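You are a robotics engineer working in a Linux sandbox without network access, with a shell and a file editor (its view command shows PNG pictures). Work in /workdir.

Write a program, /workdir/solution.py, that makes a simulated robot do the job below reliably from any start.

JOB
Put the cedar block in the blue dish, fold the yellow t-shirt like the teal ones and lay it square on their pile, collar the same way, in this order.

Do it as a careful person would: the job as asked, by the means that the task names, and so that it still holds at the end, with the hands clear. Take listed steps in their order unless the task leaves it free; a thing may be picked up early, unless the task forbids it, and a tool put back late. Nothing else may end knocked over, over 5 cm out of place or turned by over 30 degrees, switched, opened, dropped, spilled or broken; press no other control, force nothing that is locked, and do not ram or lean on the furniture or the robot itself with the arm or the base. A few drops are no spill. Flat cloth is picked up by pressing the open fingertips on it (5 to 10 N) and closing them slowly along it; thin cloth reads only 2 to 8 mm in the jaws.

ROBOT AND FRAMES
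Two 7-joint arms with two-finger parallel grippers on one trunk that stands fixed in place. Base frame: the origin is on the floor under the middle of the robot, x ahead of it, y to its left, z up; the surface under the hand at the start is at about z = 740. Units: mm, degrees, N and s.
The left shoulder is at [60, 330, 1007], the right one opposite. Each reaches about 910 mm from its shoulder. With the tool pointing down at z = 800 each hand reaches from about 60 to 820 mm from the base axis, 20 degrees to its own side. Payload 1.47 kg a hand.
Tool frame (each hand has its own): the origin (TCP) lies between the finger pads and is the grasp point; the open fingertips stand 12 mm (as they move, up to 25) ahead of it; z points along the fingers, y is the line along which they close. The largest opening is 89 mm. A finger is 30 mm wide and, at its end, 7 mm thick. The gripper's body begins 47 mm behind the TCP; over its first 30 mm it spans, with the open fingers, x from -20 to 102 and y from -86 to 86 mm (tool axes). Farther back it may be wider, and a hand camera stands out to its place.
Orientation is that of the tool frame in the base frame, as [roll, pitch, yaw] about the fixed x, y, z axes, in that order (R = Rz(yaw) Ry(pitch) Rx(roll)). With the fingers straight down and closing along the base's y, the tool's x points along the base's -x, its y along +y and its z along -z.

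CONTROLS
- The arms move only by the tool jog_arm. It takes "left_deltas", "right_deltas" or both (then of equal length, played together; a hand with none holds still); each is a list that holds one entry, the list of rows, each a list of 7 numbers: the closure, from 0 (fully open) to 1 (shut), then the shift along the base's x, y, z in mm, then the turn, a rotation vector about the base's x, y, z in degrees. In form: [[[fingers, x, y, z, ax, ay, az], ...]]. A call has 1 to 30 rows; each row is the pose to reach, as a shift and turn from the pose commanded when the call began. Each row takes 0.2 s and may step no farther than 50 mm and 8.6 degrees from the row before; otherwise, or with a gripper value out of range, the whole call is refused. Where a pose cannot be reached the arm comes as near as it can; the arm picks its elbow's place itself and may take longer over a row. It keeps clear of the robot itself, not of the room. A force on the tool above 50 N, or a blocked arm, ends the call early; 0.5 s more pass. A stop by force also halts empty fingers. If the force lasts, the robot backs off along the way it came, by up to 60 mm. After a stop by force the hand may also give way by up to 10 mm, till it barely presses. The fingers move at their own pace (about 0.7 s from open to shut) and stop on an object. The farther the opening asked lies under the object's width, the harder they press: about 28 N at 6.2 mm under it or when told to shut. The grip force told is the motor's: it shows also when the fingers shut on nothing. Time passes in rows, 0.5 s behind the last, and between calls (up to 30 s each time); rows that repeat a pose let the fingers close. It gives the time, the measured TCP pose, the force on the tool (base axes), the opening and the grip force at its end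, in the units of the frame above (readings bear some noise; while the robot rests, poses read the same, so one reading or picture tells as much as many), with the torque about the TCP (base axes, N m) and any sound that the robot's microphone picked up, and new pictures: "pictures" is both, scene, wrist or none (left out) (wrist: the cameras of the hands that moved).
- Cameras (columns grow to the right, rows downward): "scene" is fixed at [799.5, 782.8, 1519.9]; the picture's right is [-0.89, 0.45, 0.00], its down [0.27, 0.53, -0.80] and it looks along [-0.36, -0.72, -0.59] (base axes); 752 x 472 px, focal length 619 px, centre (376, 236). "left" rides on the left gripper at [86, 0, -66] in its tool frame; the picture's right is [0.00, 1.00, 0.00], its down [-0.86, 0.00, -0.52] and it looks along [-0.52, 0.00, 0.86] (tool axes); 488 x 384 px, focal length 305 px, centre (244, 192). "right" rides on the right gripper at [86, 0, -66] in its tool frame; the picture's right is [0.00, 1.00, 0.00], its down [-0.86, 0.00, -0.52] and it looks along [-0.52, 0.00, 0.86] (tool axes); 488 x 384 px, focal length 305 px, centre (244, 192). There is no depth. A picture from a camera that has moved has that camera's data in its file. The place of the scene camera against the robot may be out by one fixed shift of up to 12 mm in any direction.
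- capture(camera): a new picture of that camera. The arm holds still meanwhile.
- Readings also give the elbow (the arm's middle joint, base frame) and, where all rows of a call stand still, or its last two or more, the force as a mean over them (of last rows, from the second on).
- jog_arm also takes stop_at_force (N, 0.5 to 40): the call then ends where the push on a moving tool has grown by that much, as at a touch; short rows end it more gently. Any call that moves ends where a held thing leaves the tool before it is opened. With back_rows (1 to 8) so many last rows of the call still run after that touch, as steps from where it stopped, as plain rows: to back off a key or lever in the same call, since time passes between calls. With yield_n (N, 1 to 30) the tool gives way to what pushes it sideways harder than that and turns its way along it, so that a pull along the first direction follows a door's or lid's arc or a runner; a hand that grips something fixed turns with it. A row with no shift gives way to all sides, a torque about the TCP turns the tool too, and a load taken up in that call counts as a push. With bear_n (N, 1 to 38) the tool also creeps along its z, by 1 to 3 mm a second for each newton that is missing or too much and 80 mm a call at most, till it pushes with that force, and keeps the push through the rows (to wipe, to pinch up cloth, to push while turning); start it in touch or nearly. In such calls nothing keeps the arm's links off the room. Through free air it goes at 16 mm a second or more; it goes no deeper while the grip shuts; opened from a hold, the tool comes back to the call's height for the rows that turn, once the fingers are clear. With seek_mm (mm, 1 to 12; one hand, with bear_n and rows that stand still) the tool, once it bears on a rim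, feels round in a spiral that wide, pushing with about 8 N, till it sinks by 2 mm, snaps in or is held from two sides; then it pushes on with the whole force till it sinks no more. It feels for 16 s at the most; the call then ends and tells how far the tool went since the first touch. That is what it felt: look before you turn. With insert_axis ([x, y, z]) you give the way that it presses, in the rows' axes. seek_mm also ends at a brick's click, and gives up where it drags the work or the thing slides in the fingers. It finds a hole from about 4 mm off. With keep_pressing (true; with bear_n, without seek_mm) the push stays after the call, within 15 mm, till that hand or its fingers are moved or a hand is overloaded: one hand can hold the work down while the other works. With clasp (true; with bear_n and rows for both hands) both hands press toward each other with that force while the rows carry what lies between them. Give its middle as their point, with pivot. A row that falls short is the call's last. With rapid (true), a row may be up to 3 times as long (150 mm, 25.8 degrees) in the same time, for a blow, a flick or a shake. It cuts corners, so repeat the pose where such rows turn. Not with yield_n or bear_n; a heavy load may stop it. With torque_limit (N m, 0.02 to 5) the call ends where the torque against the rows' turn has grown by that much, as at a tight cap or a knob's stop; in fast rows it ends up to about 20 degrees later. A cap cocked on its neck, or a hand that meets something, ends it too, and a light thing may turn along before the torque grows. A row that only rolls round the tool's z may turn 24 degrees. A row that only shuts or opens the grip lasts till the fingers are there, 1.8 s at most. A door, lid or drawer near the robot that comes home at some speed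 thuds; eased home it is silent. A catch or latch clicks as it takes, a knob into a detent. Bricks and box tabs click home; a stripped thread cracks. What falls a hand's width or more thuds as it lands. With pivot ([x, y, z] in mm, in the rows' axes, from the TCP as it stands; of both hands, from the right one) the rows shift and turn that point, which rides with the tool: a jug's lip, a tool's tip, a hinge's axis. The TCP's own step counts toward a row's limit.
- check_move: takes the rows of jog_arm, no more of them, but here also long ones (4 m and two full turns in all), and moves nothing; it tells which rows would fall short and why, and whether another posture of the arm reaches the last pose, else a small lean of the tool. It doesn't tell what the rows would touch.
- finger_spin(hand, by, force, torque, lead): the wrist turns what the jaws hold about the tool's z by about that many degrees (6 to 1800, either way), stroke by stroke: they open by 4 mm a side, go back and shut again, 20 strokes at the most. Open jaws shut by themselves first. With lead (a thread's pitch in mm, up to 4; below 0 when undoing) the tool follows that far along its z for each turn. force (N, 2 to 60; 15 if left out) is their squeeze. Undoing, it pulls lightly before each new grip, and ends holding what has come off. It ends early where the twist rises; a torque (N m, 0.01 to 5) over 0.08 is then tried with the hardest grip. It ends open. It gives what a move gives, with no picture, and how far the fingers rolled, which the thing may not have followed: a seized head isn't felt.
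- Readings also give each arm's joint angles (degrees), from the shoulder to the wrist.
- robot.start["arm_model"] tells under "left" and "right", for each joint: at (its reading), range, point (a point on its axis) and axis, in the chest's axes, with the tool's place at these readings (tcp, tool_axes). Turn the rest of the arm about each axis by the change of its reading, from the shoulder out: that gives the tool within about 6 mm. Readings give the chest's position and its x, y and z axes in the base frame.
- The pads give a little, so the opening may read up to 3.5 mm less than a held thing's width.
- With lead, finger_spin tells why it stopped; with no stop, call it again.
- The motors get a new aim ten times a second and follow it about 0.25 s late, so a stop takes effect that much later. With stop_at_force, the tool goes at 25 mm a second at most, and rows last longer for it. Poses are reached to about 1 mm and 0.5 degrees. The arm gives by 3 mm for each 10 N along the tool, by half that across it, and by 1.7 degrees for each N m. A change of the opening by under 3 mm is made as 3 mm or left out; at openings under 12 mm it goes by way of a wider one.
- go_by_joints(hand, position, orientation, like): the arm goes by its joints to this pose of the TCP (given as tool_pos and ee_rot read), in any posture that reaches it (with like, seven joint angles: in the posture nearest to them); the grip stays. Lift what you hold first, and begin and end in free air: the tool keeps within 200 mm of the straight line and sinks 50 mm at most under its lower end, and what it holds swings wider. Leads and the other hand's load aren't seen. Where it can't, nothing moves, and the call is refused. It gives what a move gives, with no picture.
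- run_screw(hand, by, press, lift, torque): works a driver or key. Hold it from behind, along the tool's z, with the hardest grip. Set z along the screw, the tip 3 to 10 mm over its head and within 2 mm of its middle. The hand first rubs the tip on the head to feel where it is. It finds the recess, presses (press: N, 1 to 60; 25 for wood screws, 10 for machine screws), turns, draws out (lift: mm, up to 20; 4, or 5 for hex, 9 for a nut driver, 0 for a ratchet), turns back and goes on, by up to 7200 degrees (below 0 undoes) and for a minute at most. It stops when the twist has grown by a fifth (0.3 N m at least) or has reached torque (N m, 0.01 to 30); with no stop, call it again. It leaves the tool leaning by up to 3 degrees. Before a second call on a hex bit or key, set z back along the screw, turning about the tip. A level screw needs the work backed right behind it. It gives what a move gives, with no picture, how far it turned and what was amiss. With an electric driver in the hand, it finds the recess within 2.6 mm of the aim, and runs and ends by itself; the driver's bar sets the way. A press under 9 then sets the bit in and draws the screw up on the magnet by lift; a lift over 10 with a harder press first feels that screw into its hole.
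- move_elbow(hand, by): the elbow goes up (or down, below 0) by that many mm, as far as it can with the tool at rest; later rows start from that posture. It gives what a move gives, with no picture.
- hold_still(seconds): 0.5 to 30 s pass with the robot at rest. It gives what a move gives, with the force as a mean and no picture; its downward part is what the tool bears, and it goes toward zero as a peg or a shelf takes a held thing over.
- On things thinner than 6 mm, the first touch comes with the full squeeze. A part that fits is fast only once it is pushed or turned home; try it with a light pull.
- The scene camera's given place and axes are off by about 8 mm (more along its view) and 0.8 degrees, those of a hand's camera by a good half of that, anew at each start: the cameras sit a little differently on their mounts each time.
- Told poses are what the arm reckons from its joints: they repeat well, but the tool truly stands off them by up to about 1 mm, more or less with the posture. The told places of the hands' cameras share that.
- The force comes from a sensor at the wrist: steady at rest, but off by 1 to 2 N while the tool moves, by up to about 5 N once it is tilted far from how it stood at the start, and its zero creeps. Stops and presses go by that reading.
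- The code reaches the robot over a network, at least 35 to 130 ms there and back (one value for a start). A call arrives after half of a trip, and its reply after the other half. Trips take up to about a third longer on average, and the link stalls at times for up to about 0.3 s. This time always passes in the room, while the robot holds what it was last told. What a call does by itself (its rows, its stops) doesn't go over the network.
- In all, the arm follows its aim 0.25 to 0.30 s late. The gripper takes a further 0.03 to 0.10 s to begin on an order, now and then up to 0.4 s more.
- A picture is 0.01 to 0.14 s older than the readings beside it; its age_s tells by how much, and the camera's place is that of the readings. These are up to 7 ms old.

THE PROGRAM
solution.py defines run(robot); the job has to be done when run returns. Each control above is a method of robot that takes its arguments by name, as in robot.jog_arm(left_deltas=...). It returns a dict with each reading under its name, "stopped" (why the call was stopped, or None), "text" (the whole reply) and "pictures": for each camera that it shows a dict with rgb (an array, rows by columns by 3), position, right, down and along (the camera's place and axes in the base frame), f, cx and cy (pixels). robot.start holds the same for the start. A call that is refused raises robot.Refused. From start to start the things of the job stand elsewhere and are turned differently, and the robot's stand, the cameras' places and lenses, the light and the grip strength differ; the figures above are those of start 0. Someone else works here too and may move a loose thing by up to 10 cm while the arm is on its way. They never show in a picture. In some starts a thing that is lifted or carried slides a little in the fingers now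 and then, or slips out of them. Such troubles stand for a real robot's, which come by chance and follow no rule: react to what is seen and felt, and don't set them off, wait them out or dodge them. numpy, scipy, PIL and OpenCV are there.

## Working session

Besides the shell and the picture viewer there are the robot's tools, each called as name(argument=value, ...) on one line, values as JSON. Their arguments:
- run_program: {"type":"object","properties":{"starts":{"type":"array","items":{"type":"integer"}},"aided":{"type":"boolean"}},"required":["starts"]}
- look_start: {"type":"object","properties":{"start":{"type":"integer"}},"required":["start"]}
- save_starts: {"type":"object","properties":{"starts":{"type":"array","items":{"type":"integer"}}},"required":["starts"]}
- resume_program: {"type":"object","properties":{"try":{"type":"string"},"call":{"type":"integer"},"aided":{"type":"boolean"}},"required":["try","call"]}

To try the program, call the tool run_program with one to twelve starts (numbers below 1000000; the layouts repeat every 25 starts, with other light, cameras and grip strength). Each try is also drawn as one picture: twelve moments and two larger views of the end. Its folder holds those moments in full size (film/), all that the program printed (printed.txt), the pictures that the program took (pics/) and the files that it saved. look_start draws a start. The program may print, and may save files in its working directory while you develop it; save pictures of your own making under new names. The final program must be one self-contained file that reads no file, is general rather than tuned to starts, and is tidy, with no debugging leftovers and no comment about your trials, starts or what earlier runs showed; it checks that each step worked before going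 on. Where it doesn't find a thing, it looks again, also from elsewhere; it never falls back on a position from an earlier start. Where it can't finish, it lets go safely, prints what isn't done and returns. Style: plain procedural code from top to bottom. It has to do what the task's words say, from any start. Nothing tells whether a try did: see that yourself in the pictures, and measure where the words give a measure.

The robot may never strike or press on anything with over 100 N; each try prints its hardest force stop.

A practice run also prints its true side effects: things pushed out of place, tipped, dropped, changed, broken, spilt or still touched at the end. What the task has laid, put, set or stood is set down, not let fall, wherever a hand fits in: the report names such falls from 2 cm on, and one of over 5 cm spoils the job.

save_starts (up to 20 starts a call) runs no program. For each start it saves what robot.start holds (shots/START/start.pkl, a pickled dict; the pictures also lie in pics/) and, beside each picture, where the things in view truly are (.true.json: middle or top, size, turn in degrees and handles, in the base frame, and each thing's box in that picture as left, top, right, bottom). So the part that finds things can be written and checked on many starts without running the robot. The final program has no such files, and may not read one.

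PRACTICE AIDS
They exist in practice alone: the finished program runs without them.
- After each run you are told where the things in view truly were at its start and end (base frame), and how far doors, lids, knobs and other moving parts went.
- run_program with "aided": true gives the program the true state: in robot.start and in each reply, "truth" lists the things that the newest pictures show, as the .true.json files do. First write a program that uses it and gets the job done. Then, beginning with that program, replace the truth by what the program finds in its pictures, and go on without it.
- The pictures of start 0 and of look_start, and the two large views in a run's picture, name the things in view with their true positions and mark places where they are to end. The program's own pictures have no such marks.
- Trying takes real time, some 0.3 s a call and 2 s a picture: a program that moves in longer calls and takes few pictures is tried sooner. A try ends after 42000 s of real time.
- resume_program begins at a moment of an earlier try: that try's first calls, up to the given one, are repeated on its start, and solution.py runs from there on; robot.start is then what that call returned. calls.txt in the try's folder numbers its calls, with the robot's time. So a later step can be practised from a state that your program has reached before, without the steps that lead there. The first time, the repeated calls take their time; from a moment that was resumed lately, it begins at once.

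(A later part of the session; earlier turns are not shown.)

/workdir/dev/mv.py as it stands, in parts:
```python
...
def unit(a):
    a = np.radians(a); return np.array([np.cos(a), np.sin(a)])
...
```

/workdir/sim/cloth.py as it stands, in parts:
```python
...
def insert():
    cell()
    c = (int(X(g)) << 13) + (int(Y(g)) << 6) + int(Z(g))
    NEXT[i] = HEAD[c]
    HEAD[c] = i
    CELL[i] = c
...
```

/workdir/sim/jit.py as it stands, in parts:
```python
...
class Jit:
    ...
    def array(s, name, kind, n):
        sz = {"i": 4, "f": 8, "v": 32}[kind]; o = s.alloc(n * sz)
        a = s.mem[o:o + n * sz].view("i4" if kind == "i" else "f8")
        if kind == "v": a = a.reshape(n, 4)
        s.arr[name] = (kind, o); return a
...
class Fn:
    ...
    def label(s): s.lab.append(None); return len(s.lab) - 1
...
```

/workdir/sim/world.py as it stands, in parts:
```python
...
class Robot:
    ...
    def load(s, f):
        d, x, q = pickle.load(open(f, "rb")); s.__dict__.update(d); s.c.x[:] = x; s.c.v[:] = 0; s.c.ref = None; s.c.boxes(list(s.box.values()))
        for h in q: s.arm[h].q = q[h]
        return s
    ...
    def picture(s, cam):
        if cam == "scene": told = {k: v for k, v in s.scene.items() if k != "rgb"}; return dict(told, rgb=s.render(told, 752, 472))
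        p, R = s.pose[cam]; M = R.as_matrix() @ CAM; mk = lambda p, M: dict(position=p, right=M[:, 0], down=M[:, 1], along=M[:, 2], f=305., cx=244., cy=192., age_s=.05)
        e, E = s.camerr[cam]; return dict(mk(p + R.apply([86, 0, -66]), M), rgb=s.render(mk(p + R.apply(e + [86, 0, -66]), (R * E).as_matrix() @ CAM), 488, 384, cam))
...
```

```bash
cd /workdir; cat dev/lib2.py; cat tmp/mm.py; ls runs/ | head -60; ls runs/008_start0 runs/008_start0/*; cat sim/cloth.py | head -80
```

```text
from scipy import ndimage as ndi
RES = 2.0
GX, GY = np.meshgrid(np.arange(1100, 100, -RES), np.arange(700, -1400, -RES), indexing="ij")
FRONT = {0:360,1:365,2:360,3:310,4:315,5:255,6:320,7:280,8:290,9:370,10:320,11:405,12:255,13:220,14:320,15:375,16:345,17:415,18:255,19:265,20:315,21:405,22:260,23:420,24:325}
PILEY = {0:7,1:9,2:203,3:59,4:-240,5:155,6:209,7:-143,8:-3,9:83,10:83,11:81,12:-327,13:148,14:40,15:30,16:-143,17:-96,18:57,19:34,20:75,21:172,22:22,23:-43,24:58}

def ortho(p, z=743):
    P = np.stack([GX, GY, np.full_like(GX, z)], -1) - p["position"]
    d = np.maximum(P @ p["along"], 1)
    u = p["cx"] + p["f"] * (P @ p["right"]) / d - .5
    v = p["cy"] + p["f"] * (P @ p["down"]) / d - .5
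    H, W = p["rgb"].shape[:2]
    ok = (u > 1) & (u < W - 2) & (v > 1) & (v < H - 2)
    if W == 488:
        ok &= ~((v > 232) & (abs(u - 244) > 96))
    return cv2.remap(p["rgb"], u.astype("f4"), v.astype("f4"), cv2.INTER_LINEAR), ok * (1e3 / d) * np.clip(np.minimum(np.minimum(u, W - u), np.minimum(v, H - v)) / 30, .01, 1)

def mosaic(pics):
    parts = [ortho(p) for p in pics]
    best = np.argmax([w for _, w in parts], 0)
    im = np.choose(best[..., None], [i for i, _ in parts])
    im[np.max([w for _, w in parts], 0) <= 0] = 0
    return im

def yellow(im):
    f = cv2.GaussianBlur(im.astype("f4"), (0, 0), .8) + 1
    R, G, B = f[..., 0], f[..., 1], f[..., 2]
    m = (B < .62 * R) & (B < .68 * G) & (G < .92 * R) & (G > .69 * R) & (R > 25) & (GX > S["front"] - 25) & (GX < S["front"] + 590)
    m = ndi.binary_opening(m, iterations=1)
    lab, n = ndi.label(ndi.binary_closing(m, iterations=3))
    if not n: return m
    return ndi.binary_fill_holes(lab == 1 + np.argmax(np.bincount(lab.ravel())[1:]))

def survey(name, ys, x=None, left=None):
    pics = []
    x = S["front"] + 130 if x is None else x
    for i, y in enumerate(ys):
        p, R = view_pose(np.array([min(x, 520), y, 1310.]), [S["front"] + 250, y, 740], [-1, 0, 0])
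        here = S["right"][0]
        first = [(here + [0, 0, 60], None, None)] if here[2] < 900 else []
        r = move(right=first + [(p, R, 0.0)], left=left if i == 0 else None, step=50, turn=8.5, hold=1, pictures="wrist")
        pics.append(r["pictures"]["right"])
    tell(name)
    im = mosaic(pics); m = yellow(im)
    out = im[:, :, ::-1].copy()
    cv2.imwrite(name + "_raw.png", out)
    cv2.drawContours(out, cv2.findContours(m.astype("u1"), cv2.RETR_EXTERNAL, cv2.CHAIN_APPROX_NONE)[0], -1, (0, 0, 255), 1)
    cv2.imwrite(name + ".png", out)
    return im, m

def wrist_gap(h, p, R):
    z = R.apply([0, 0, 1])
    d = np.array(p) - 247 * z - SHOULDER[h]
    along = d @ z
    return np.hypot(along, np.sqrt(max(d @ d - along ** 2, 0)) - 76)

def grasp_pose(h, p, closing):
    """closing: azimuth of the closing line"""
    d = np.array(p) - SHOULDER[h]
    az = np.degrees(np.arctan2(d[1], d[0]))
    want = (closing - 90 - az + 90) % 180 - 90
    best = None
    for off in np.arange(-90, 91, 5):
        for lean in range(0, 56, 2):
            R = down(180 + az + off, lean, az + off)
            if wrist_gap(h, p, R) < 632:
                cost = abs((off - want + 90) % 180 - 90) + 1.5 * lean
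                if best is None or cost < best[0]: best = (cost, R, az + off, lean)
                break
    log("grasp pose", h, np.round(p), "closing", round(closing), "-> yaw, lean", best and best[2:])
    return best[1:]

def pinch_many(goals, force=6, rows=4, z=742):
    """goals: hand -> (xy, closing azimuth, width)"""
    ways, yaws = {}, {}
    for h, (xy, closing, width) in goals.items():
        g = 1 - width / 89
        R, yaws[h], lean = grasp_pose(h, [*xy, 765], closing)
        a = np.radians(lean)
        tool_z = R.apply([0, 0, 1])
        p = np.array([*xy, z + 3 + 14 * np.sin(a)]) - tip(width) * tool_z
        ways[h] = [(p - 110 * tool_z, R, g), (p + [0, 0, 20], R, g), (p, R, g)]
    move(**ways, step=48)
    for h in goals:
        tell("over", h)
    for h in goals:
        g = S["grip"][h]; p, R = S[h]
        play({h: [(g, p, R)] + [(g + (1 - g) * i / rows, p, R) for i in range(1, rows + 1)] + [(1.0, p, R)]}, bear_n=force); tell("pinched", h)
    return yaws

def far_tip(m, origin, inset=20):
    P = np.column_stack([GX[m], GY[m]])
    t = P[np.argmax(np.linalg.norm(P - origin, axis=1))]
    c = P[np.linalg.norm(P - t, axis=1) < 60].mean(0)
    u = (t - c) / np.linalg.norm(t - c)
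    return t - inset * u, np.degrees(np.arctan2(u[1], u[0]))

def lowest(h="right"):
    p = snap("left")
    f = cv2.GaussianBlur(p["rgb"].astype("f4"), (0, 0), .8) + 1
    R, G, B = f[..., 0], f[..., 1], f[..., 2]
    m = ndi.binary_opening((B < .62 * R) & (B < .68 * G) & (G < .92 * R) & (G > .69 * R) & (R > 22))
    lab, n = ndi.label(m)
    v, u = np.nonzero(lab == 1 + np.argmax(np.bincount(lab.ravel())[1:]))
    d = p["along"] + np.outer((u - p["cx"]) / p["f"], p["right"]) + np.outer((v - p["cy"]) / p["f"], p["down"])
    n = S[h][0][:2] - p["position"][:2]
    t = (n @ n) / (d[:, :2] @ n)
    return (p["position"][2] + t * d[:, 2]).min()

def lay_out(yaw, a, b, top):
    a, b = np.array(a, float), np.array(b, float)
    u = (b - a) / np.linalg.norm(b - a); D = np.linalg.norm(b - a)
    p = S["right"][0]
    move(right=way([p + [0, 0, 100], [*a, top]], yaw), step=50, turn=8.5, hold=1)
    L = np.clip(S["right"][0][2] - lowest(), 200, 620); tell("hang"); log("length", L)
    z0 = 740 + L
    run = min(D, L + 120)
    s = b - u * run
    az = np.degrees(np.arctan2(-u[1], -u[0]))
    pts = [[*(s - u * min(30, D - run)), z0 + 15], [*(s + u * 70), z0 - 45], [*(b - u * 40), 800], [*b, 772]]
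    move(right=way(pts, az) + [(None, None, .45), (None, None, .45)], step=48, turn=8.5); tell("laid")
import sys, cv2, numpy as np
out, cols, sc = sys.argv[1], int(sys.argv[2]), float(sys.argv[3])
ims=[]
for f in sys.argv[4:]:
    im=cv2.imread(f); im=cv2.resize(im,None,fx=sc,fy=sc,interpolation=cv2.INTER_CUBIC if sc>1 else cv2.INTER_AREA)
    cv2.putText(im,'/'.join(f.split('/')[-3::2])[:-4],(4,14),0,.45,(0,255,255),1); ims.append(im)
h=max(i.shape[0] for i in ims); w=max(i.shape[1] for i in ims)
ims=[cv2.copyMakeBorder(i,0,h-i.shape[0],0,w-i.shape[1],0) for i in ims]
while len(ims)%cols: ims.append(ims[0]*0)
cv2.imwrite(out,np.vstack([np.hstack(ims[i:i+cols]) for i in range(0,len(ims),cols)]))
002_start1
004_start0
005_start0
005_start1
005_start11
005_start12
005_start2
005_start23
005_start3
005_start4
005_start5
005_start6
005_start7
005_start8
006_start0
006_start1
006_start14
006_start15
006_start20
006_start22
007_start10
007_start13
007_start2
007_start20
007_start5
007_start6
008_start0
008_start11
008_start12
008_start13
008_start16
008_start17
008_start18
008_start2
008_start21
008_start23
008_start4
008_start6
runs/008_start0/calls.txt
runs/008_start0/film.png
runs/008_start0/pics.pkl
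runs/008_start0/printed.txt
runs/008_start0/solution.py

runs/008_start0:
calls.txt
film
film.png
pics
pics.pkl
printed.txt
solution.py

runs/008_start0/film:
00_0s.png
01_0s.png
02_0s.png
03_9s.png
04_9s.png
05_9s.png
06_9s.png
07_9s.png
08_9s.png
09_12s.png
10_12s.png
11_12s.png

runs/008_start0/pics:
000_left.json
000_left.png
000_right.json
000_right.png
000_scene.json
000_scene.png
002_left.json
002_left.png
005_right.json
005_right.png
006_left.json
006_left.png
006_right.json
006_right.png
import numpy as np, cv2
from scipy.spatial import Delaunay
from jit import Jit
HALF = np.array([(0, 12), (30, 9), (56, 0), (105, 22), (155, 52), (253, 153), (213, 212), (170, 200), (170, 467), (0, 467)], float)
SEAM = [0, 0, 1, 1, 1, 0, 1, 1, 0]
OUTLINE = np.vstack([HALF, HALF[-2:0:-1] * [-1, 1]])

def mesh(sp=18.):
    seam = SEAM + SEAM[::-1]; pts = []; on = []
    for k in range(len(OUTLINE)):
        a, b = OUTLINE[k], OUTLINE[(k + 1) % len(OUTLINE)]; n = max(1, round(np.linalg.norm(b - a) / sp))
        for i in range(n): pts.append(a + (b - a) * i / n); on.append(seam[k] or (i == 0 and seam[k - 1]))
    cnt = OUTLINE.astype("f4"); rng = np.random.default_rng(0); nb = len(pts)
    for r in range(50):
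        for c in range(-20, 21):
            p = np.array([(c + r % 2 / 2) * sp, 467 - r * sp * .866]) + rng.normal(0, .8, 2)
            if cv2.pointPolygonTest(cnt, tuple(p), True) > sp * .5: pts.append(p); on.append(0)
    pts = np.array(pts); on = np.array(on, bool)
    for it in range(4):
        T = Delaunay(pts).simplices; T = T[[cv2.pointPolygonTest(cnt, tuple(c), True) > 1 for c in pts[T].mean(1)]]
        if it < 3:
            acc = np.zeros_like(pts); n = np.zeros(len(pts))
            for a in range(3): np.add.at(acc, T[:, a], pts[T].sum(1) - pts[T[:, a]]); np.add.at(n, T[:, a], 2)
            pts[nb:] = (acc / n[:, None])[nb:]
    return pts, np.zeros(len(pts)), T, T

SRC = """
def obstacle():
    q = p - OC[k]
    l = dot(q, OU[k]) * (1, 0, 0) + dot(q, OV[k]) * (0, 1, 0) + q * (0, 0, 1)
    if not anygt(abs(l), OH[k] + W(OR[k])):
        ee = l - min(max(l, -OH[k]), OH[k])
        d = sqrt(dot(ee, ee)) + 1e-9
        pen = W(OR[k]) - d
        if pen > 0.0:
            ee = ee / d
            n = X(ee) * OU[k] + Y(ee) * OV[k] + ee * (0, 0, 1)
            p = p + n * min(pen, 0.5)
            t = p - P[i]
            t = t - n * dot(t, n)
            p = p - t * min(1.0, X(OR[k]) * pen / (sqrt(dot(t, t)) + 1e-12))
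def cell():
    g = (p - (-300, -1500, 300)) * 0.05
    g = min(max(g, 1.0), (77, 125, 61))
def span():
    p = lo
    cell()
    x0 = int(X(g))
    y0 = int(Y(g))
    z0 = int(Z(g))
    p = hi
    cell()
    x1 = int(X(g)) + 1
    y1 = int(Y(g)) + 1
    z1 = int(Z(g)) + 1
def insert():
    cell()
    c = (int(X(g)) << 13) + (int(Y(g)) << 6) + int(Z(g))
    NEXT[i] = HEAD[c]
    HEAD[c] = i
    CELL[i] = c
def broad():
    for i in range(N[0]):
        p = XX[i]
        insert()
    m = 0
    for t in range(N[3]):
        a = T[t * 3]
        b = T[t * 3 + 1]
        c = T[t * 3 + 2]
        lo = min(XX[a], XX[b], XX[c]) - WIDE
        hi = max(XX[a], XX[b], XX[c]) + WIDE
        n = cross(XX[b] - XX[a], XX[c] - XX[a])
        n = n / sqrt(dot(n, n) + 1e-9)
        span()
        for x in range(x0, x1):
            for y in range(y0, y1):
                for z in range(z0, z1):
                    j = HEAD[(x << 13) + (y << 6) + z]
                    while j >= 0:
```

```bash
cd /workdir; cat > tmp/v8.py <<'E'
import pickle,glob,numpy as np,cv2
rows=[]
for k in (0,2,4,12,17,23):
    P=pickle.load(open(f'runs/008_start{k}/pics.pkl','rb'))
    rows.append(np.hstack([cv2.resize(P[i][0]['rgb'][...,::-1],None,fx=.75,fy=.75,interpolation=cv2.INTER_AREA) for i in (0,2,3,1)]))
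cv2.imwrite('tmp/a.png',np.vstack(rows))
print(P[2][1]); print({k:v for k,v in P[2][0].items() if k!='rgb'})
E
python3 tmp/v8.py
```

```text
[{'name': 'cedar block', 'centre': [671.0, -43.0, 791.0], 'size': [70.0, 40.0, 20.0], 'yaw': -87.0, 'tilt': 0, 'foot_top_z': [781.0, 801.0]}, {'name': 'blue dish', 'top': [731.0, 240.0, 744.0], 'size': [82.0, 112.0], 'yaw': 82.0}, {'name': 'yellow t-shirt', 'centre': [814.0, -493.0, 775.0], 'corners': [[710.0, -480.0, 746.0], [767.0, -604.0, 747.0], [904.0, -518.0, 750.0], [865.0, -376.0, 744.0]], 'top_z': 868.0, 'own_corners': [[806.0, -413.0, 742.0], [835.0, -485.0, 741.0], [718.0, -524.0, 741.0], [877.0, -422.0, 743.0]], 'lies_open': 0.17, 'neck': [776.0, -592.0, 742.0]}]
{'position': array([ 340.8,  128.8, 1380.3]), 'right': array([-0.0025, -1.    , -0.0025]), 'down': array([-0.9785,  0.0029, -0.2064]), 'along': array([ 0.2064,  0.002 , -0.9785]), 'f': 305.1, 'cx': 244.0, 'cy': 192.0, 'age_s': 0.032}
```

View /workdir/tmp/a.png

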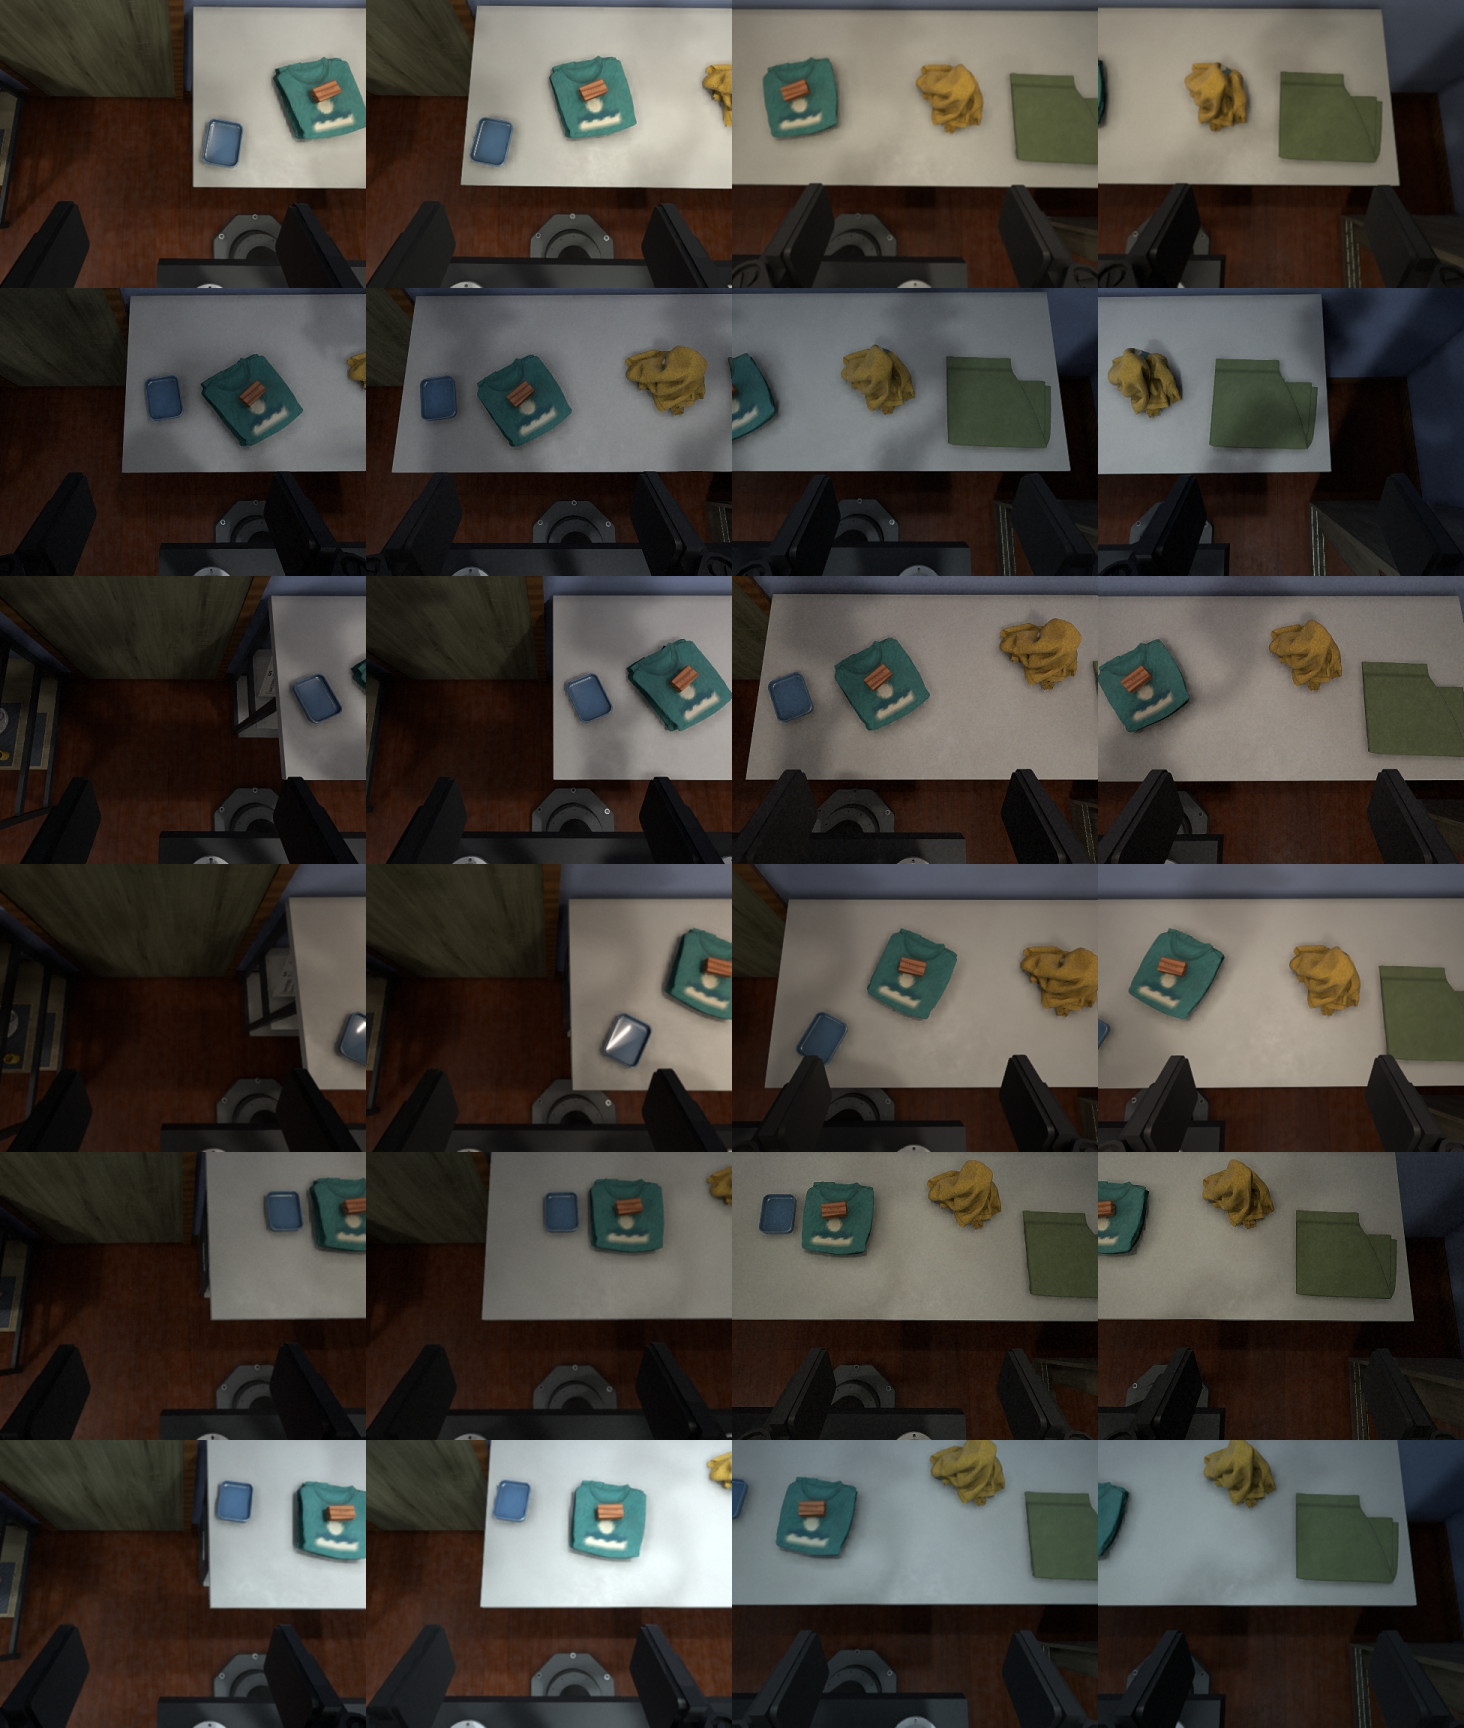

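```bash
cd /workdir; cat > tmp/v7.py <<'E'
import numpy as np,cv2
from scipy import ndimage as ndi
rows=[]
for s in ('s1','s2','s3'):
    r=[]
    for k in (2,6,13,5,10,20):
        im=cv2.imread(f'runs/007_start{k}/{s}_raw.png'); f=im.astype('f4')+1; B,G,R=f[...,0],f[...,1],f[...,2]
        m=ndi.binary_opening((B<.62*R)&(B<.68*G)&(G<.92*R)&(G>.69*R)&(R>25),iterations=2); lab,n=ndi.label(m); m=lab==1+np.argmax(np.bincount(lab.ravel())[1:])
        y,x=np.nonzero(m); c=(int((x.min()+x.max())/2),int((y.min()+y.max())/2))
        r.append(cv2.getRectSubPix(im,(330,320),c))
    rows.append(np.hstack(r))
cv2.imwrite('tmp/a.png',np.vstack(rows))
E
python3 tmp/v7.py; cat dev/e4.py
```

```text
def run(robot):
    k = which(robot); F = S["front"] = FRONT[k]; py = PILEY[k]
    setup(robot)
    c, a, H = heap_frame(robot)
    R, yaw, lean = grasp_pose("right", [*c, 800], a + 90)
    p = np.array([*c, {2: 810, 6: 825, 13: 795, 5: 810, 10: 825, 20: 795}[k]])
    move(right=[(p + [0, 0, 110], R), (p, R), (None, None, 1.0), (None, None, 1.0), (None, None, 1.0), (None, None, 1.0)], step=50); tell("grabbed")
    near = np.array([F + 70, py - 230]); far = np.array([min(F + 430, 760), py - 600])
    mid = near + (far - near) * .8
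    lay_out(yaw, mid, near, 1170)
    im, m = survey("s1", [py - 300, py - 500])
    t, az = far_tip(m, near); log("tip", t, az)
    yaw = pinch_many({"right": (t, az + 90, 50)})["right"]
    lay_out(yaw, far, near, 1370)
    im, m = survey("s2", [py - 300, py - 500])
    t, az = far_tip(m, near); log("tip", t, az)
    t2, az2 = far_tip(m, far); log("tip", t2, az2)
    own = np.array(thing("yellow t-shirt")["own_corners"])[:, :2]
    move(right=[([450, -560, 1000], down(180))])
    joints_to("left", [400, py + 50, 1000], down(180 - 40), [30, -10, 0, 110, 0, 60, 0]); tell("l2", "left")
    yaws = pinch_many({"left": (t2, az2 + 90, 50), "right": (t, az + 90, 50)})
    yc = py - 370
    x0 = min(F + 430, 720)
    def two(x, z, s, g=None):
        pl, pr = np.array([x, yc + s / 2, z]), np.array([x, yc - s / 2, z])
        return [(pl, pose(pl, -20, "left"), g)], [(pr, pose(pr, 0, "right"), g)]
    def go(*stops, **kw):
        L, R = [], []
        for st in stops:
            l, r = two(*st); L += l; R += r
        return move(left=L, right=R, **kw)
    go((F + 200, 950, 440), (F + 250, 1180, 470), step=50, pictures="both"); tell("up"); tell("up", "left")
    for s in (510, 540, 560, 580, 600):
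        r = go((F + 250, 1180, s), hold=1, pictures="scene"); tell("stretch"); tell("stretch", "left")
        if abs(r["right_contact_force"][1] - r["left_contact_force"][1]) > 4: break
    go((x0 + 20, 1150, s), (x0 - 60, 1080, s), (F + 130, 810, s), (F + 90, 772, s), step=48, pictures="scene"); tell("laid")
    move(left=[(None, None, .45)] * 2, right=[(None, None, .45)] * 2)
    lp = S["left"][0]
    survey("s3", [yc - 130, yc + 130], left=[(lp + [0, 0, 60],), ([380, py + 200, 1000], down(180 - 20))])
```

View /workdir/tmp/a.png

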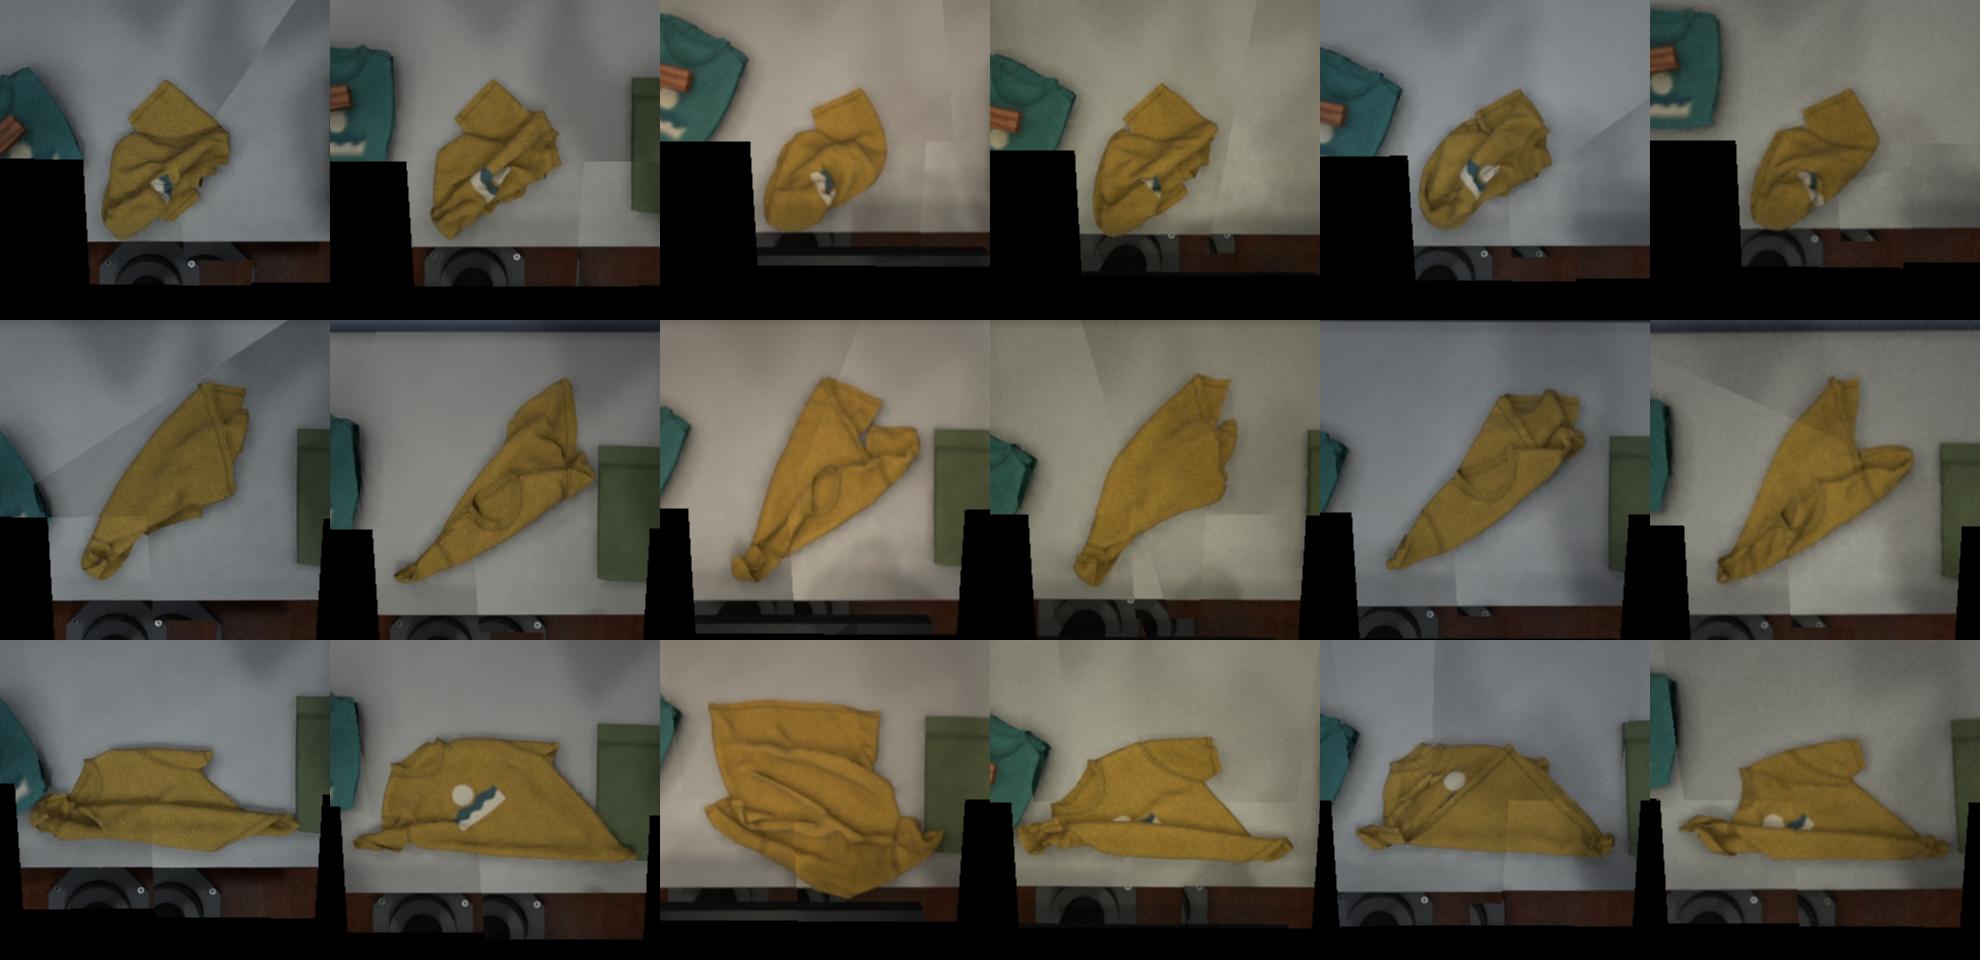

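```bash
cd /workdir; cat > dev/see.py <<'E'
CELL = 2.0
GRID = np.stack(np.meshgrid(np.arange(140, 1080, CELL), np.arange(-1400, 760, CELL), indexing="ij"), -1)
def balanced(picture):
    rgb = cv2.GaussianBlur(picture["rgb"].astype("f4"), (0, 0), .6) + 1
    some = rgb[::4, ::4].reshape(-1, 3)
    grey = some[some.min(1) > .68 * some.max(1)]
    return rgb / np.median(grey[grey.sum(1) >= np.percentile(grey.sum(1), 60)], axis=0)
def top_view(pictures, z):
    view, best = np.zeros((*GRID.shape[:2], 3), "f4"), np.zeros(GRID.shape[:2])
    for p in pictures:
        ray = np.dstack([GRID, np.full(best.shape, z)]) - p["position"]
        depth = np.maximum(ray @ p["along"], 1)
        u, v = (p[c] - .5 + p["f"] * (ray @ p[axis]) / depth for c, axis in (("cx", "right"), ("cy", "down")))
        height, width = p["rgb"].shape[:2]
        worth = np.minimum(np.minimum(u, width - 1 - u), 3 * np.minimum(v, height - 1 - v)) * ((v < 232) | (abs(u - p["cx"]) < 96))
        view[worth > best] = cv2.remap(balanced(p), u.astype("f4"), v.astype("f4"), cv2.INTER_LINEAR)[worth > best]
        best = np.maximum(best, worth)
    return view
E
cat > tmp/p1.py <<'E'
import pickle,sys,numpy as np,cv2
sys.path.insert(0,'sim'); from world import FRONT,PILE,DISH,HEAP
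exec(open('dev/mv.py').read()); exec(open('dev/see.py').read())
rows=[]
for k in (0,2,4,6,11,12,13,16,17,18,21,23):
    P=pickle.load(open(f'runs/008_start{k}/pics.pkl','rb')); T={t['name']:t for t in P[2][1]}
    v=top_view([P[2][0],P[1][0],P[3][0]],760); hsv=cv2.cvtColor(v,cv2.COLOR_RGB2HSV)
    def st(c,r):
        m=np.linalg.norm(GRID-c[:2],axis=2)<r; q=np.percentile(hsv[m],[10,50,90],axis=0); return "%3d-%3d %.2f-%.2f %.2f"%(q[0,0],q[2,0],q[0,1],q[2,1],q[1,2])
    F=FRONT[k]; pc=np.array([F+PILE[k][0],PILE[k][1]]); e=unit(PILE[k][2]+90)
    print(k,'Y',st(np.array(HEAP[k]),60),'|B',st(np.array(T['cedar block']['centre']),9),'|T',st(pc+e*70,30),'|D',st(np.array(T['blue dish']['top']),40),'|S',st(np.array([F+150,pc[1]-800]),40),'|t',st(np.array([F+30,pc[1]-300]),25),'|w',st(np.array([F+610,pc[1]-300]),12), T['blue dish']['top'][:2],T['blue dish']['yaw'])
    rows.append(cv2.resize(np.clip(v[::-1,::-1,::-1]*170,0,255).astype('u1'),None,fx=.6,fy=.6,interpolation=cv2.INTER_AREA))
cv2.imwrite('tmp/a.png',np.vstack([np.hstack(rows[i:i+3]) for i in range(0,12,3)]))
E
timeout 200 python3 tmp/p1.py
```

```text
0 Y  39- 42 0.56-0.64 0.90 |B  19- 23 0.47-0.54 0.89 |T 178-181 0.38-0.44 0.60 |D 211-212 0.44-0.46 0.69 |S  82- 85 0.26-0.28 0.54 |t 105-252 0.00-0.01 1.08 |w   0-  0 0.00-0.00 0.00 [479.0, 289.0] 80.0
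2 Y  38- 41 0.54-0.65 0.88 |B  17- 22 0.49-0.57 0.68 |T 178-183 0.44-0.49 0.45 |D 210-213 0.46-0.49 0.61 |S  81- 86 0.25-0.28 0.43 |t   0- 92 0.00-0.02 1.15 |w   0-  0 0.00-0.00 0.00 [573.0, 454.0] 99.0
4 Y  38- 41 0.56-0.65 0.84 |B  19- 25 0.47-0.63 0.75 |T  72-183 0.38-0.47 0.50 |D 211-213 0.39-0.45 0.78 |S  80- 87 0.24-0.28 0.56 |t  95-265 0.00-0.02 1.09 |w 220-225 0.25-0.27 0.64 [538.0, 18.0] 113.0
6 Y  39- 41 0.56-0.67 0.82 |B  17- 24 0.47-0.56 0.72 |T 179-182 0.40-0.47 0.53 |D 211-212 0.46-0.47 0.69 |S  82- 86 0.26-0.28 0.43 |t   0-  0 0.00-0.00 0.00 |w 222-224 0.26-0.27 0.92 [579.0, 479.0] 117.0
11 Y  39- 41 0.57-0.73 0.63 |B  18- 23 0.48-0.53 0.86 |T 177-181 0.36-0.45 0.60 |D 211-213 0.44-0.47 0.55 |S  82- 85 0.24-0.26 0.44 |t  88-231 0.00-0.01 1.05 |w   0-  0 0.00-0.00 0.00 [517.0, 384.0] 84.0
12 Y  39- 40 0.56-0.63 0.87 |B  17- 20 0.49-0.56 0.87 |T 179-182 0.42-0.46 0.58 |D   0-222 0.00-0.46 1.01 |S   0- 85 0.00-0.24 0.00 |t 205-234 0.01-0.02 1.06 |w 223-224 0.27-0.28 0.86 [391.0, -80.0] 63.0
13 Y  39- 41 0.57-0.64 0.93 |B  19- 21 0.46-0.56 0.87 |T 177-182 0.40-0.45 0.58 |D   0-  0 0.00-0.00 0.00 |S  83- 86 0.25-0.27 0.57 |t   0-197 0.00-0.01 1.08 |w 222-223 0.28-0.28 0.85 [333.0, 418.0] 126.0
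16 Y  39- 42 0.55-0.63 0.86 |B  19- 23 0.49-0.60 0.72 |T 175-182 0.36-0.44 0.50 |D 212-220 0.13-0.39 0.87 |S  80- 86 0.25-0.29 0.52 |t  31-278 0.00-0.02 1.05 |w   0-  0 0.00-0.00 0.00 [458.0, -20.0] 91.0
17 Y  39- 42 0.58-0.72 0.78 |B  20- 26 0.44-0.64 0.60 |T  36-183 0.34-0.46 0.57 |D 212-214 0.46-0.48 0.71 |S  81- 89 0.24-0.29 0.45 |t 185-249 0.01-0.02 1.11 |w   0-  0 0.00-0.00 0.00 [733.0, 93.0] 91.0
18 Y  38- 40 0.55-0.64 0.86 |B  18- 21 0.48-0.53 0.94 |T 178-180 0.40-0.44 0.63 |D 211-213 0.43-0.45 0.61 |S  81- 86 0.25-0.28 0.56 |t  50-331 0.00-0.01 0.99 |w 222-224 0.24-0.26 0.72 [571.0, 307.0] 88.0
21 Y  38- 40 0.58-0.72 0.65 |B  19- 23 0.48-0.59 0.72 |T 161-181 0.35-0.44 0.56 |D 211-213 0.41-0.46 0.54 |S  83- 85 0.25-0.27 0.55 |t  20-158 0.00-0.01 1.08 |w   0-  0 0.00-0.00 0.00 [637.0, 430.0] 90.0
23 Y  39- 41 0.57-0.68 0.67 |B  22- 26 0.41-0.53 0.70 |T  24-181 0.30-0.45 0.64 |D 212-213 0.45-0.46 0.68 |S  85- 89 0.24-0.26 0.51 |t 136-329 0.00-0.01 1.11 |w   0-  0 0.00-0.00 0.00 [731.0, 240.0] 82.0
```

View /workdir/tmp/a.png

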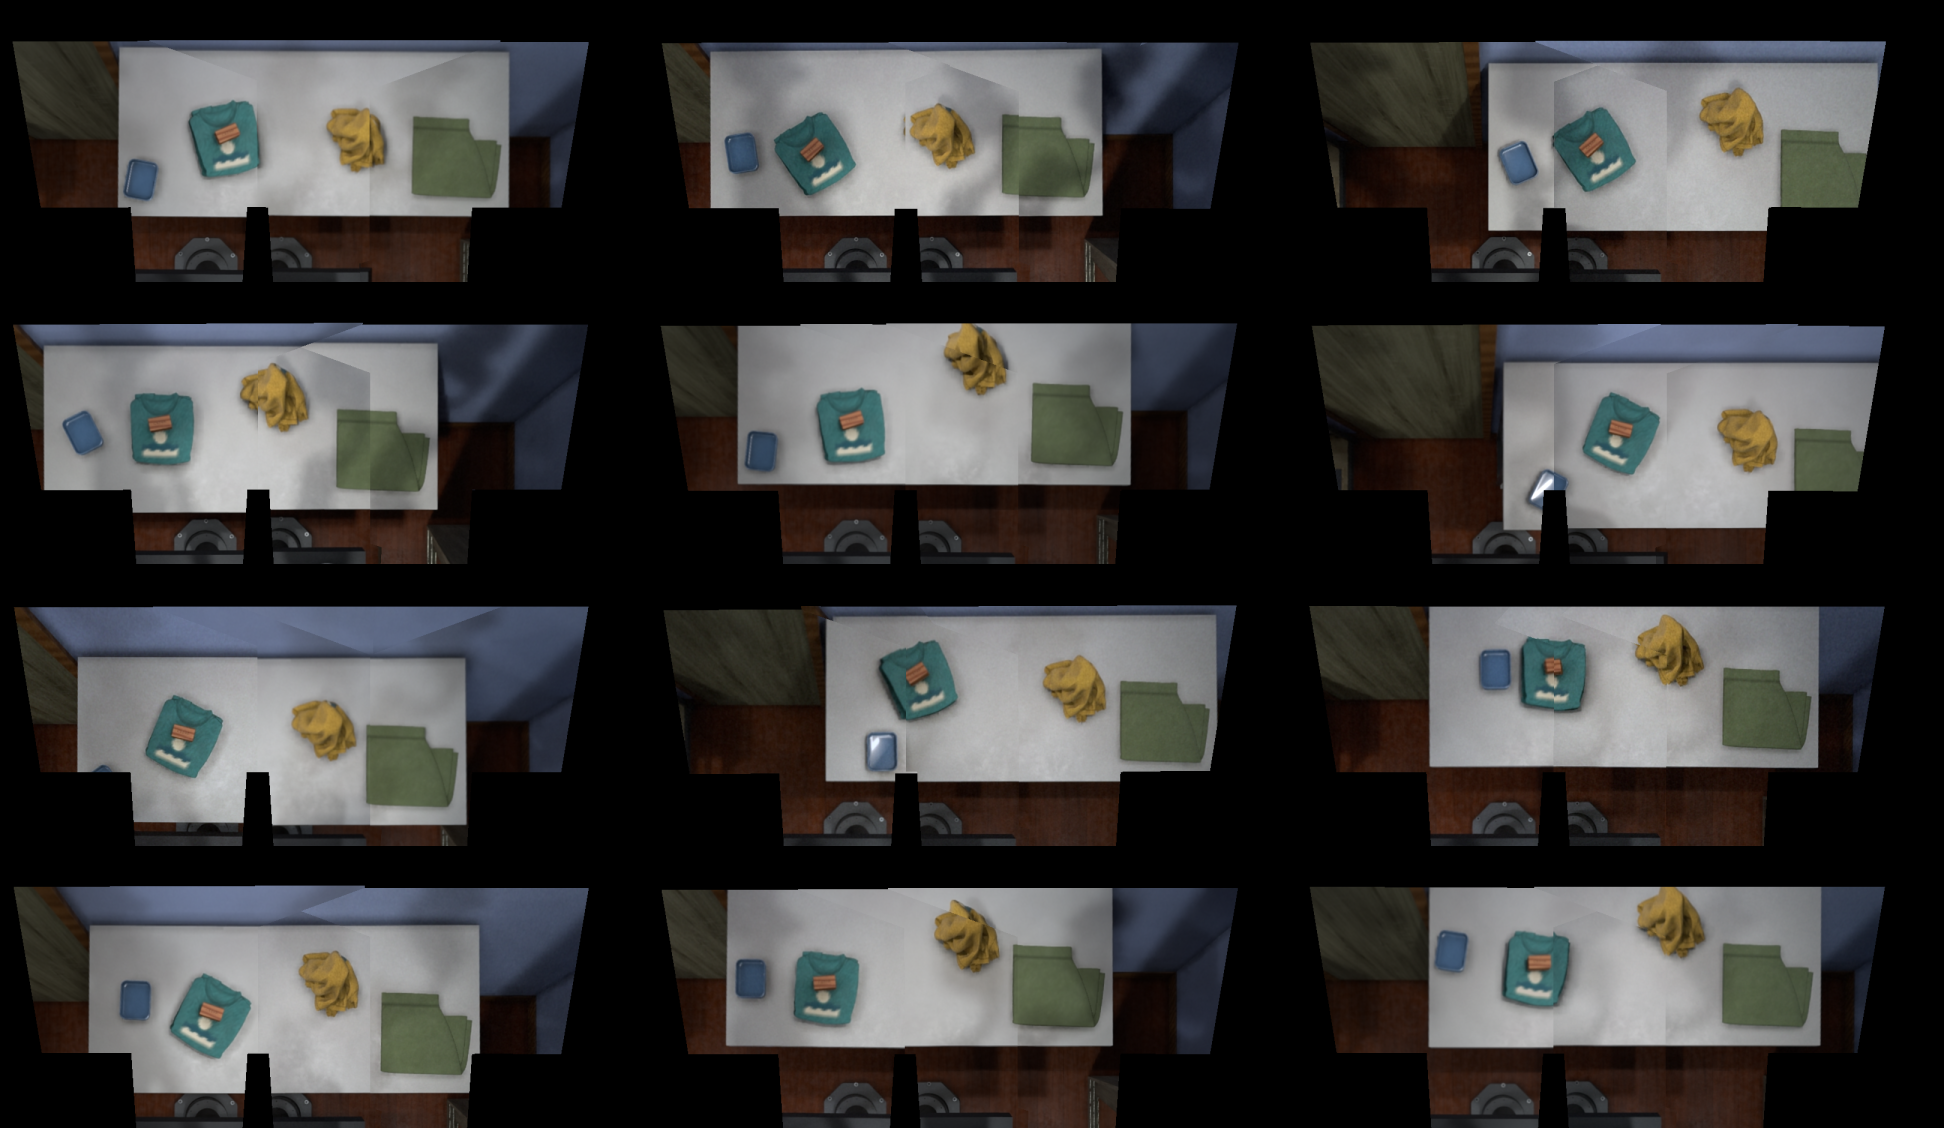

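```bash
cd /workdir; grep -n "def heap_frame" -A12 dev/lib*.py | head -30; python3 - <<'E'
import pickle,json,glob,numpy as np
from scipy.spatial.transform import Rotation as Rot
P=pickle.load(open('runs/008_start0/pics.pkl','rb')); print([t['name'] for t in P[2][1]])
print(json.load(open(glob.glob('shots/0/pics/*scene.true.json')[0])))
for k in range(0,40,4):
    s=pickle.load(open(f'shots/{k}/start.pkl','rb')); o=[]
    for h in ('left','right'):
        p=s['pictures'][h]; R=Rot.from_euler('xyz',s[h+'_ee_rot'],degrees=True)
        o+=[R.inv().apply(p['position']-np.array(s[h+'_tool_pos'])).round(0),R.inv().apply(p['along']).round(2),p['f'],p['rgb'].shape[:2]]
    print(k,*o,s['chest position'])
E
```

```text
dev/lib1.py:69:def heap_frame(robot):
dev/lib1.py-70-    sh = thing("yellow t-shirt", robot.start)
dev/lib1.py-71-    c = np.array(sh["centre"][:2]); n = np.array(sh["neck"][:2]) - c
dev/lib1.py-72-    a = np.arctan2(n[1], n[0]) - np.radians(-133.5)
dev/lib1.py-73-    M = np.array([[np.cos(a), -np.sin(a)], [np.sin(a), np.cos(a)]])
dev/lib1.py-74-    return c, np.degrees(a), lambda x, y: c + M @ np.array([x - 624, y + 431])
dev/lib1.py-75-
dev/lib1.py-76-def both_look(tag):
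dev/lib1.py-77-    p, R = S["left"]
dev/lib1.py-78-    play({"left": [(0.0, p, R)], "right": [(S["grip"]["right"], *S["right"])]}, pictures="both"); tell(tag)
dev/lib1.py-79-
dev/lib1.py-80-def which(robot):
dev/lib1.py-81-    c = thing("yellow t-shirt", robot.start)["centre"]
['cedar block', 'blue dish', 'yellow t-shirt']
{'time_s': 0.0, 'things': [{'name': 'cedar block', 'centre': [618.0, 11.0, 791.0], 'size': [70.0, 40.0, 20.0], 'yaw': -66.0, 'tilt': 0, 'foot_top_z': [781.0, 801.0], 'box': [245, 293, 290, 331]}, {'name': 'blue dish', 'top': [479.0, 289.0, 744.0], 'size': [82.0, 112.0], 'yaw': 80.0}, {'name': 'yellow t-shirt', 'centre': [624.0, -431.0, 775.0], 'corners': [[533.0, -380.0, 746.0], [538.0, -516.0, 747.0], [697.0, -489.0, 750.0], [716.0, -342.0, 744.0]], 'top_z': 868.0, 'own_corners': [[647.0, -354.0, 742.0], [647.0, -432.0, 741.0], [524.0, -423.0, 741.0], [709.0, -390.0, 743.0]], 'lies_open': 0.17, 'neck': [551.0, -508.0, 742.0], 'box': [159, 147, 255, 236]}, {'name': 'blue dish', 'centre': [479.0, 289.0, 749.0], 'size': [130.0, 100.0, 18.0], 'yaw': 170.0, 'tilt': 0, 'foot_top_z': [740.0, 758.0], 'box': [371, 386, 470, 460]}]}
0 [ 85.  -0. -66.] [-0.52  0.    0.86] 305.1 (384, 488) [ 86.   1. -67.] [-0.52  0.    0.85] 305.1 (384, 488) [0.0, 0.0, 1006.9]
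4 [ 86.  -1. -66.] [-0.52 -0.    0.86] 305.1 (384, 488) [ 85.   0. -66.] [-0.52  0.    0.86] 305.1 (384, 488) [0.0, 0.1, 1007.0]
8 [ 86.   0. -66.] [-0.52  0.    0.86] 305.1 (384, 488) [ 87.   1. -66.] [-0.52  0.    0.86] 305.1 (384, 488) [-0.0, -0.0, 1007.1]
12 [ 87.   1. -66.] [-0.52 -0.    0.86] 305.1 (384, 488) [ 87.  -0. -66.] [-0.52 -0.    0.86] 305.1 (384, 488) [0.0, 0.1, 1006.7]
16 [ 87.  -1. -66.] [-0.52  0.    0.86] 305.1 (384, 488) [ 86.  -1. -66.] [-0.52  0.    0.86] 305.1 (384, 488) [-0.1, -0.2, 1007.0]
20 [ 87.   1. -66.] [-0.52 -0.    0.86] 305.1 (384, 488) [ 88.  -0. -66.] [-0.52 -0.    0.86] 305.1 (384, 488) [-0.0, 0.0, 1006.9]
24 [ 86.  -1. -66.] [-0.52  0.    0.86] 305.1 (384, 488) [ 85.   1. -66.] [-0.52  0.    0.86] 305.1 (384, 488) [-0.0, -0.1, 1007.0]
28 [ 85.  -0. -66.] [-0.52 -0.    0.86] 305.1 (384, 488) [ 86.   1. -66.] [-0.52 -0.    0.86] 305.1 (384, 488) [-0.1, 0.0, 1006.9]
32 [ 86.  -0. -66.] [-0.52 -0.    0.86] 305.1 (384, 488) [ 86.   1. -66.] [-0.52 -0.    0.86] 305.1 (384, 488) [-0.1, -0.1, 1007.2]
36 [ 87.  -1. -66.] [-0.52  0.    0.86] 305.1 (384, 488) [ 86.  -1. -66.] [-0.52  0.    0.85] 305.1 (384, 488) [-0.1, -0.1, 1006.9]
```

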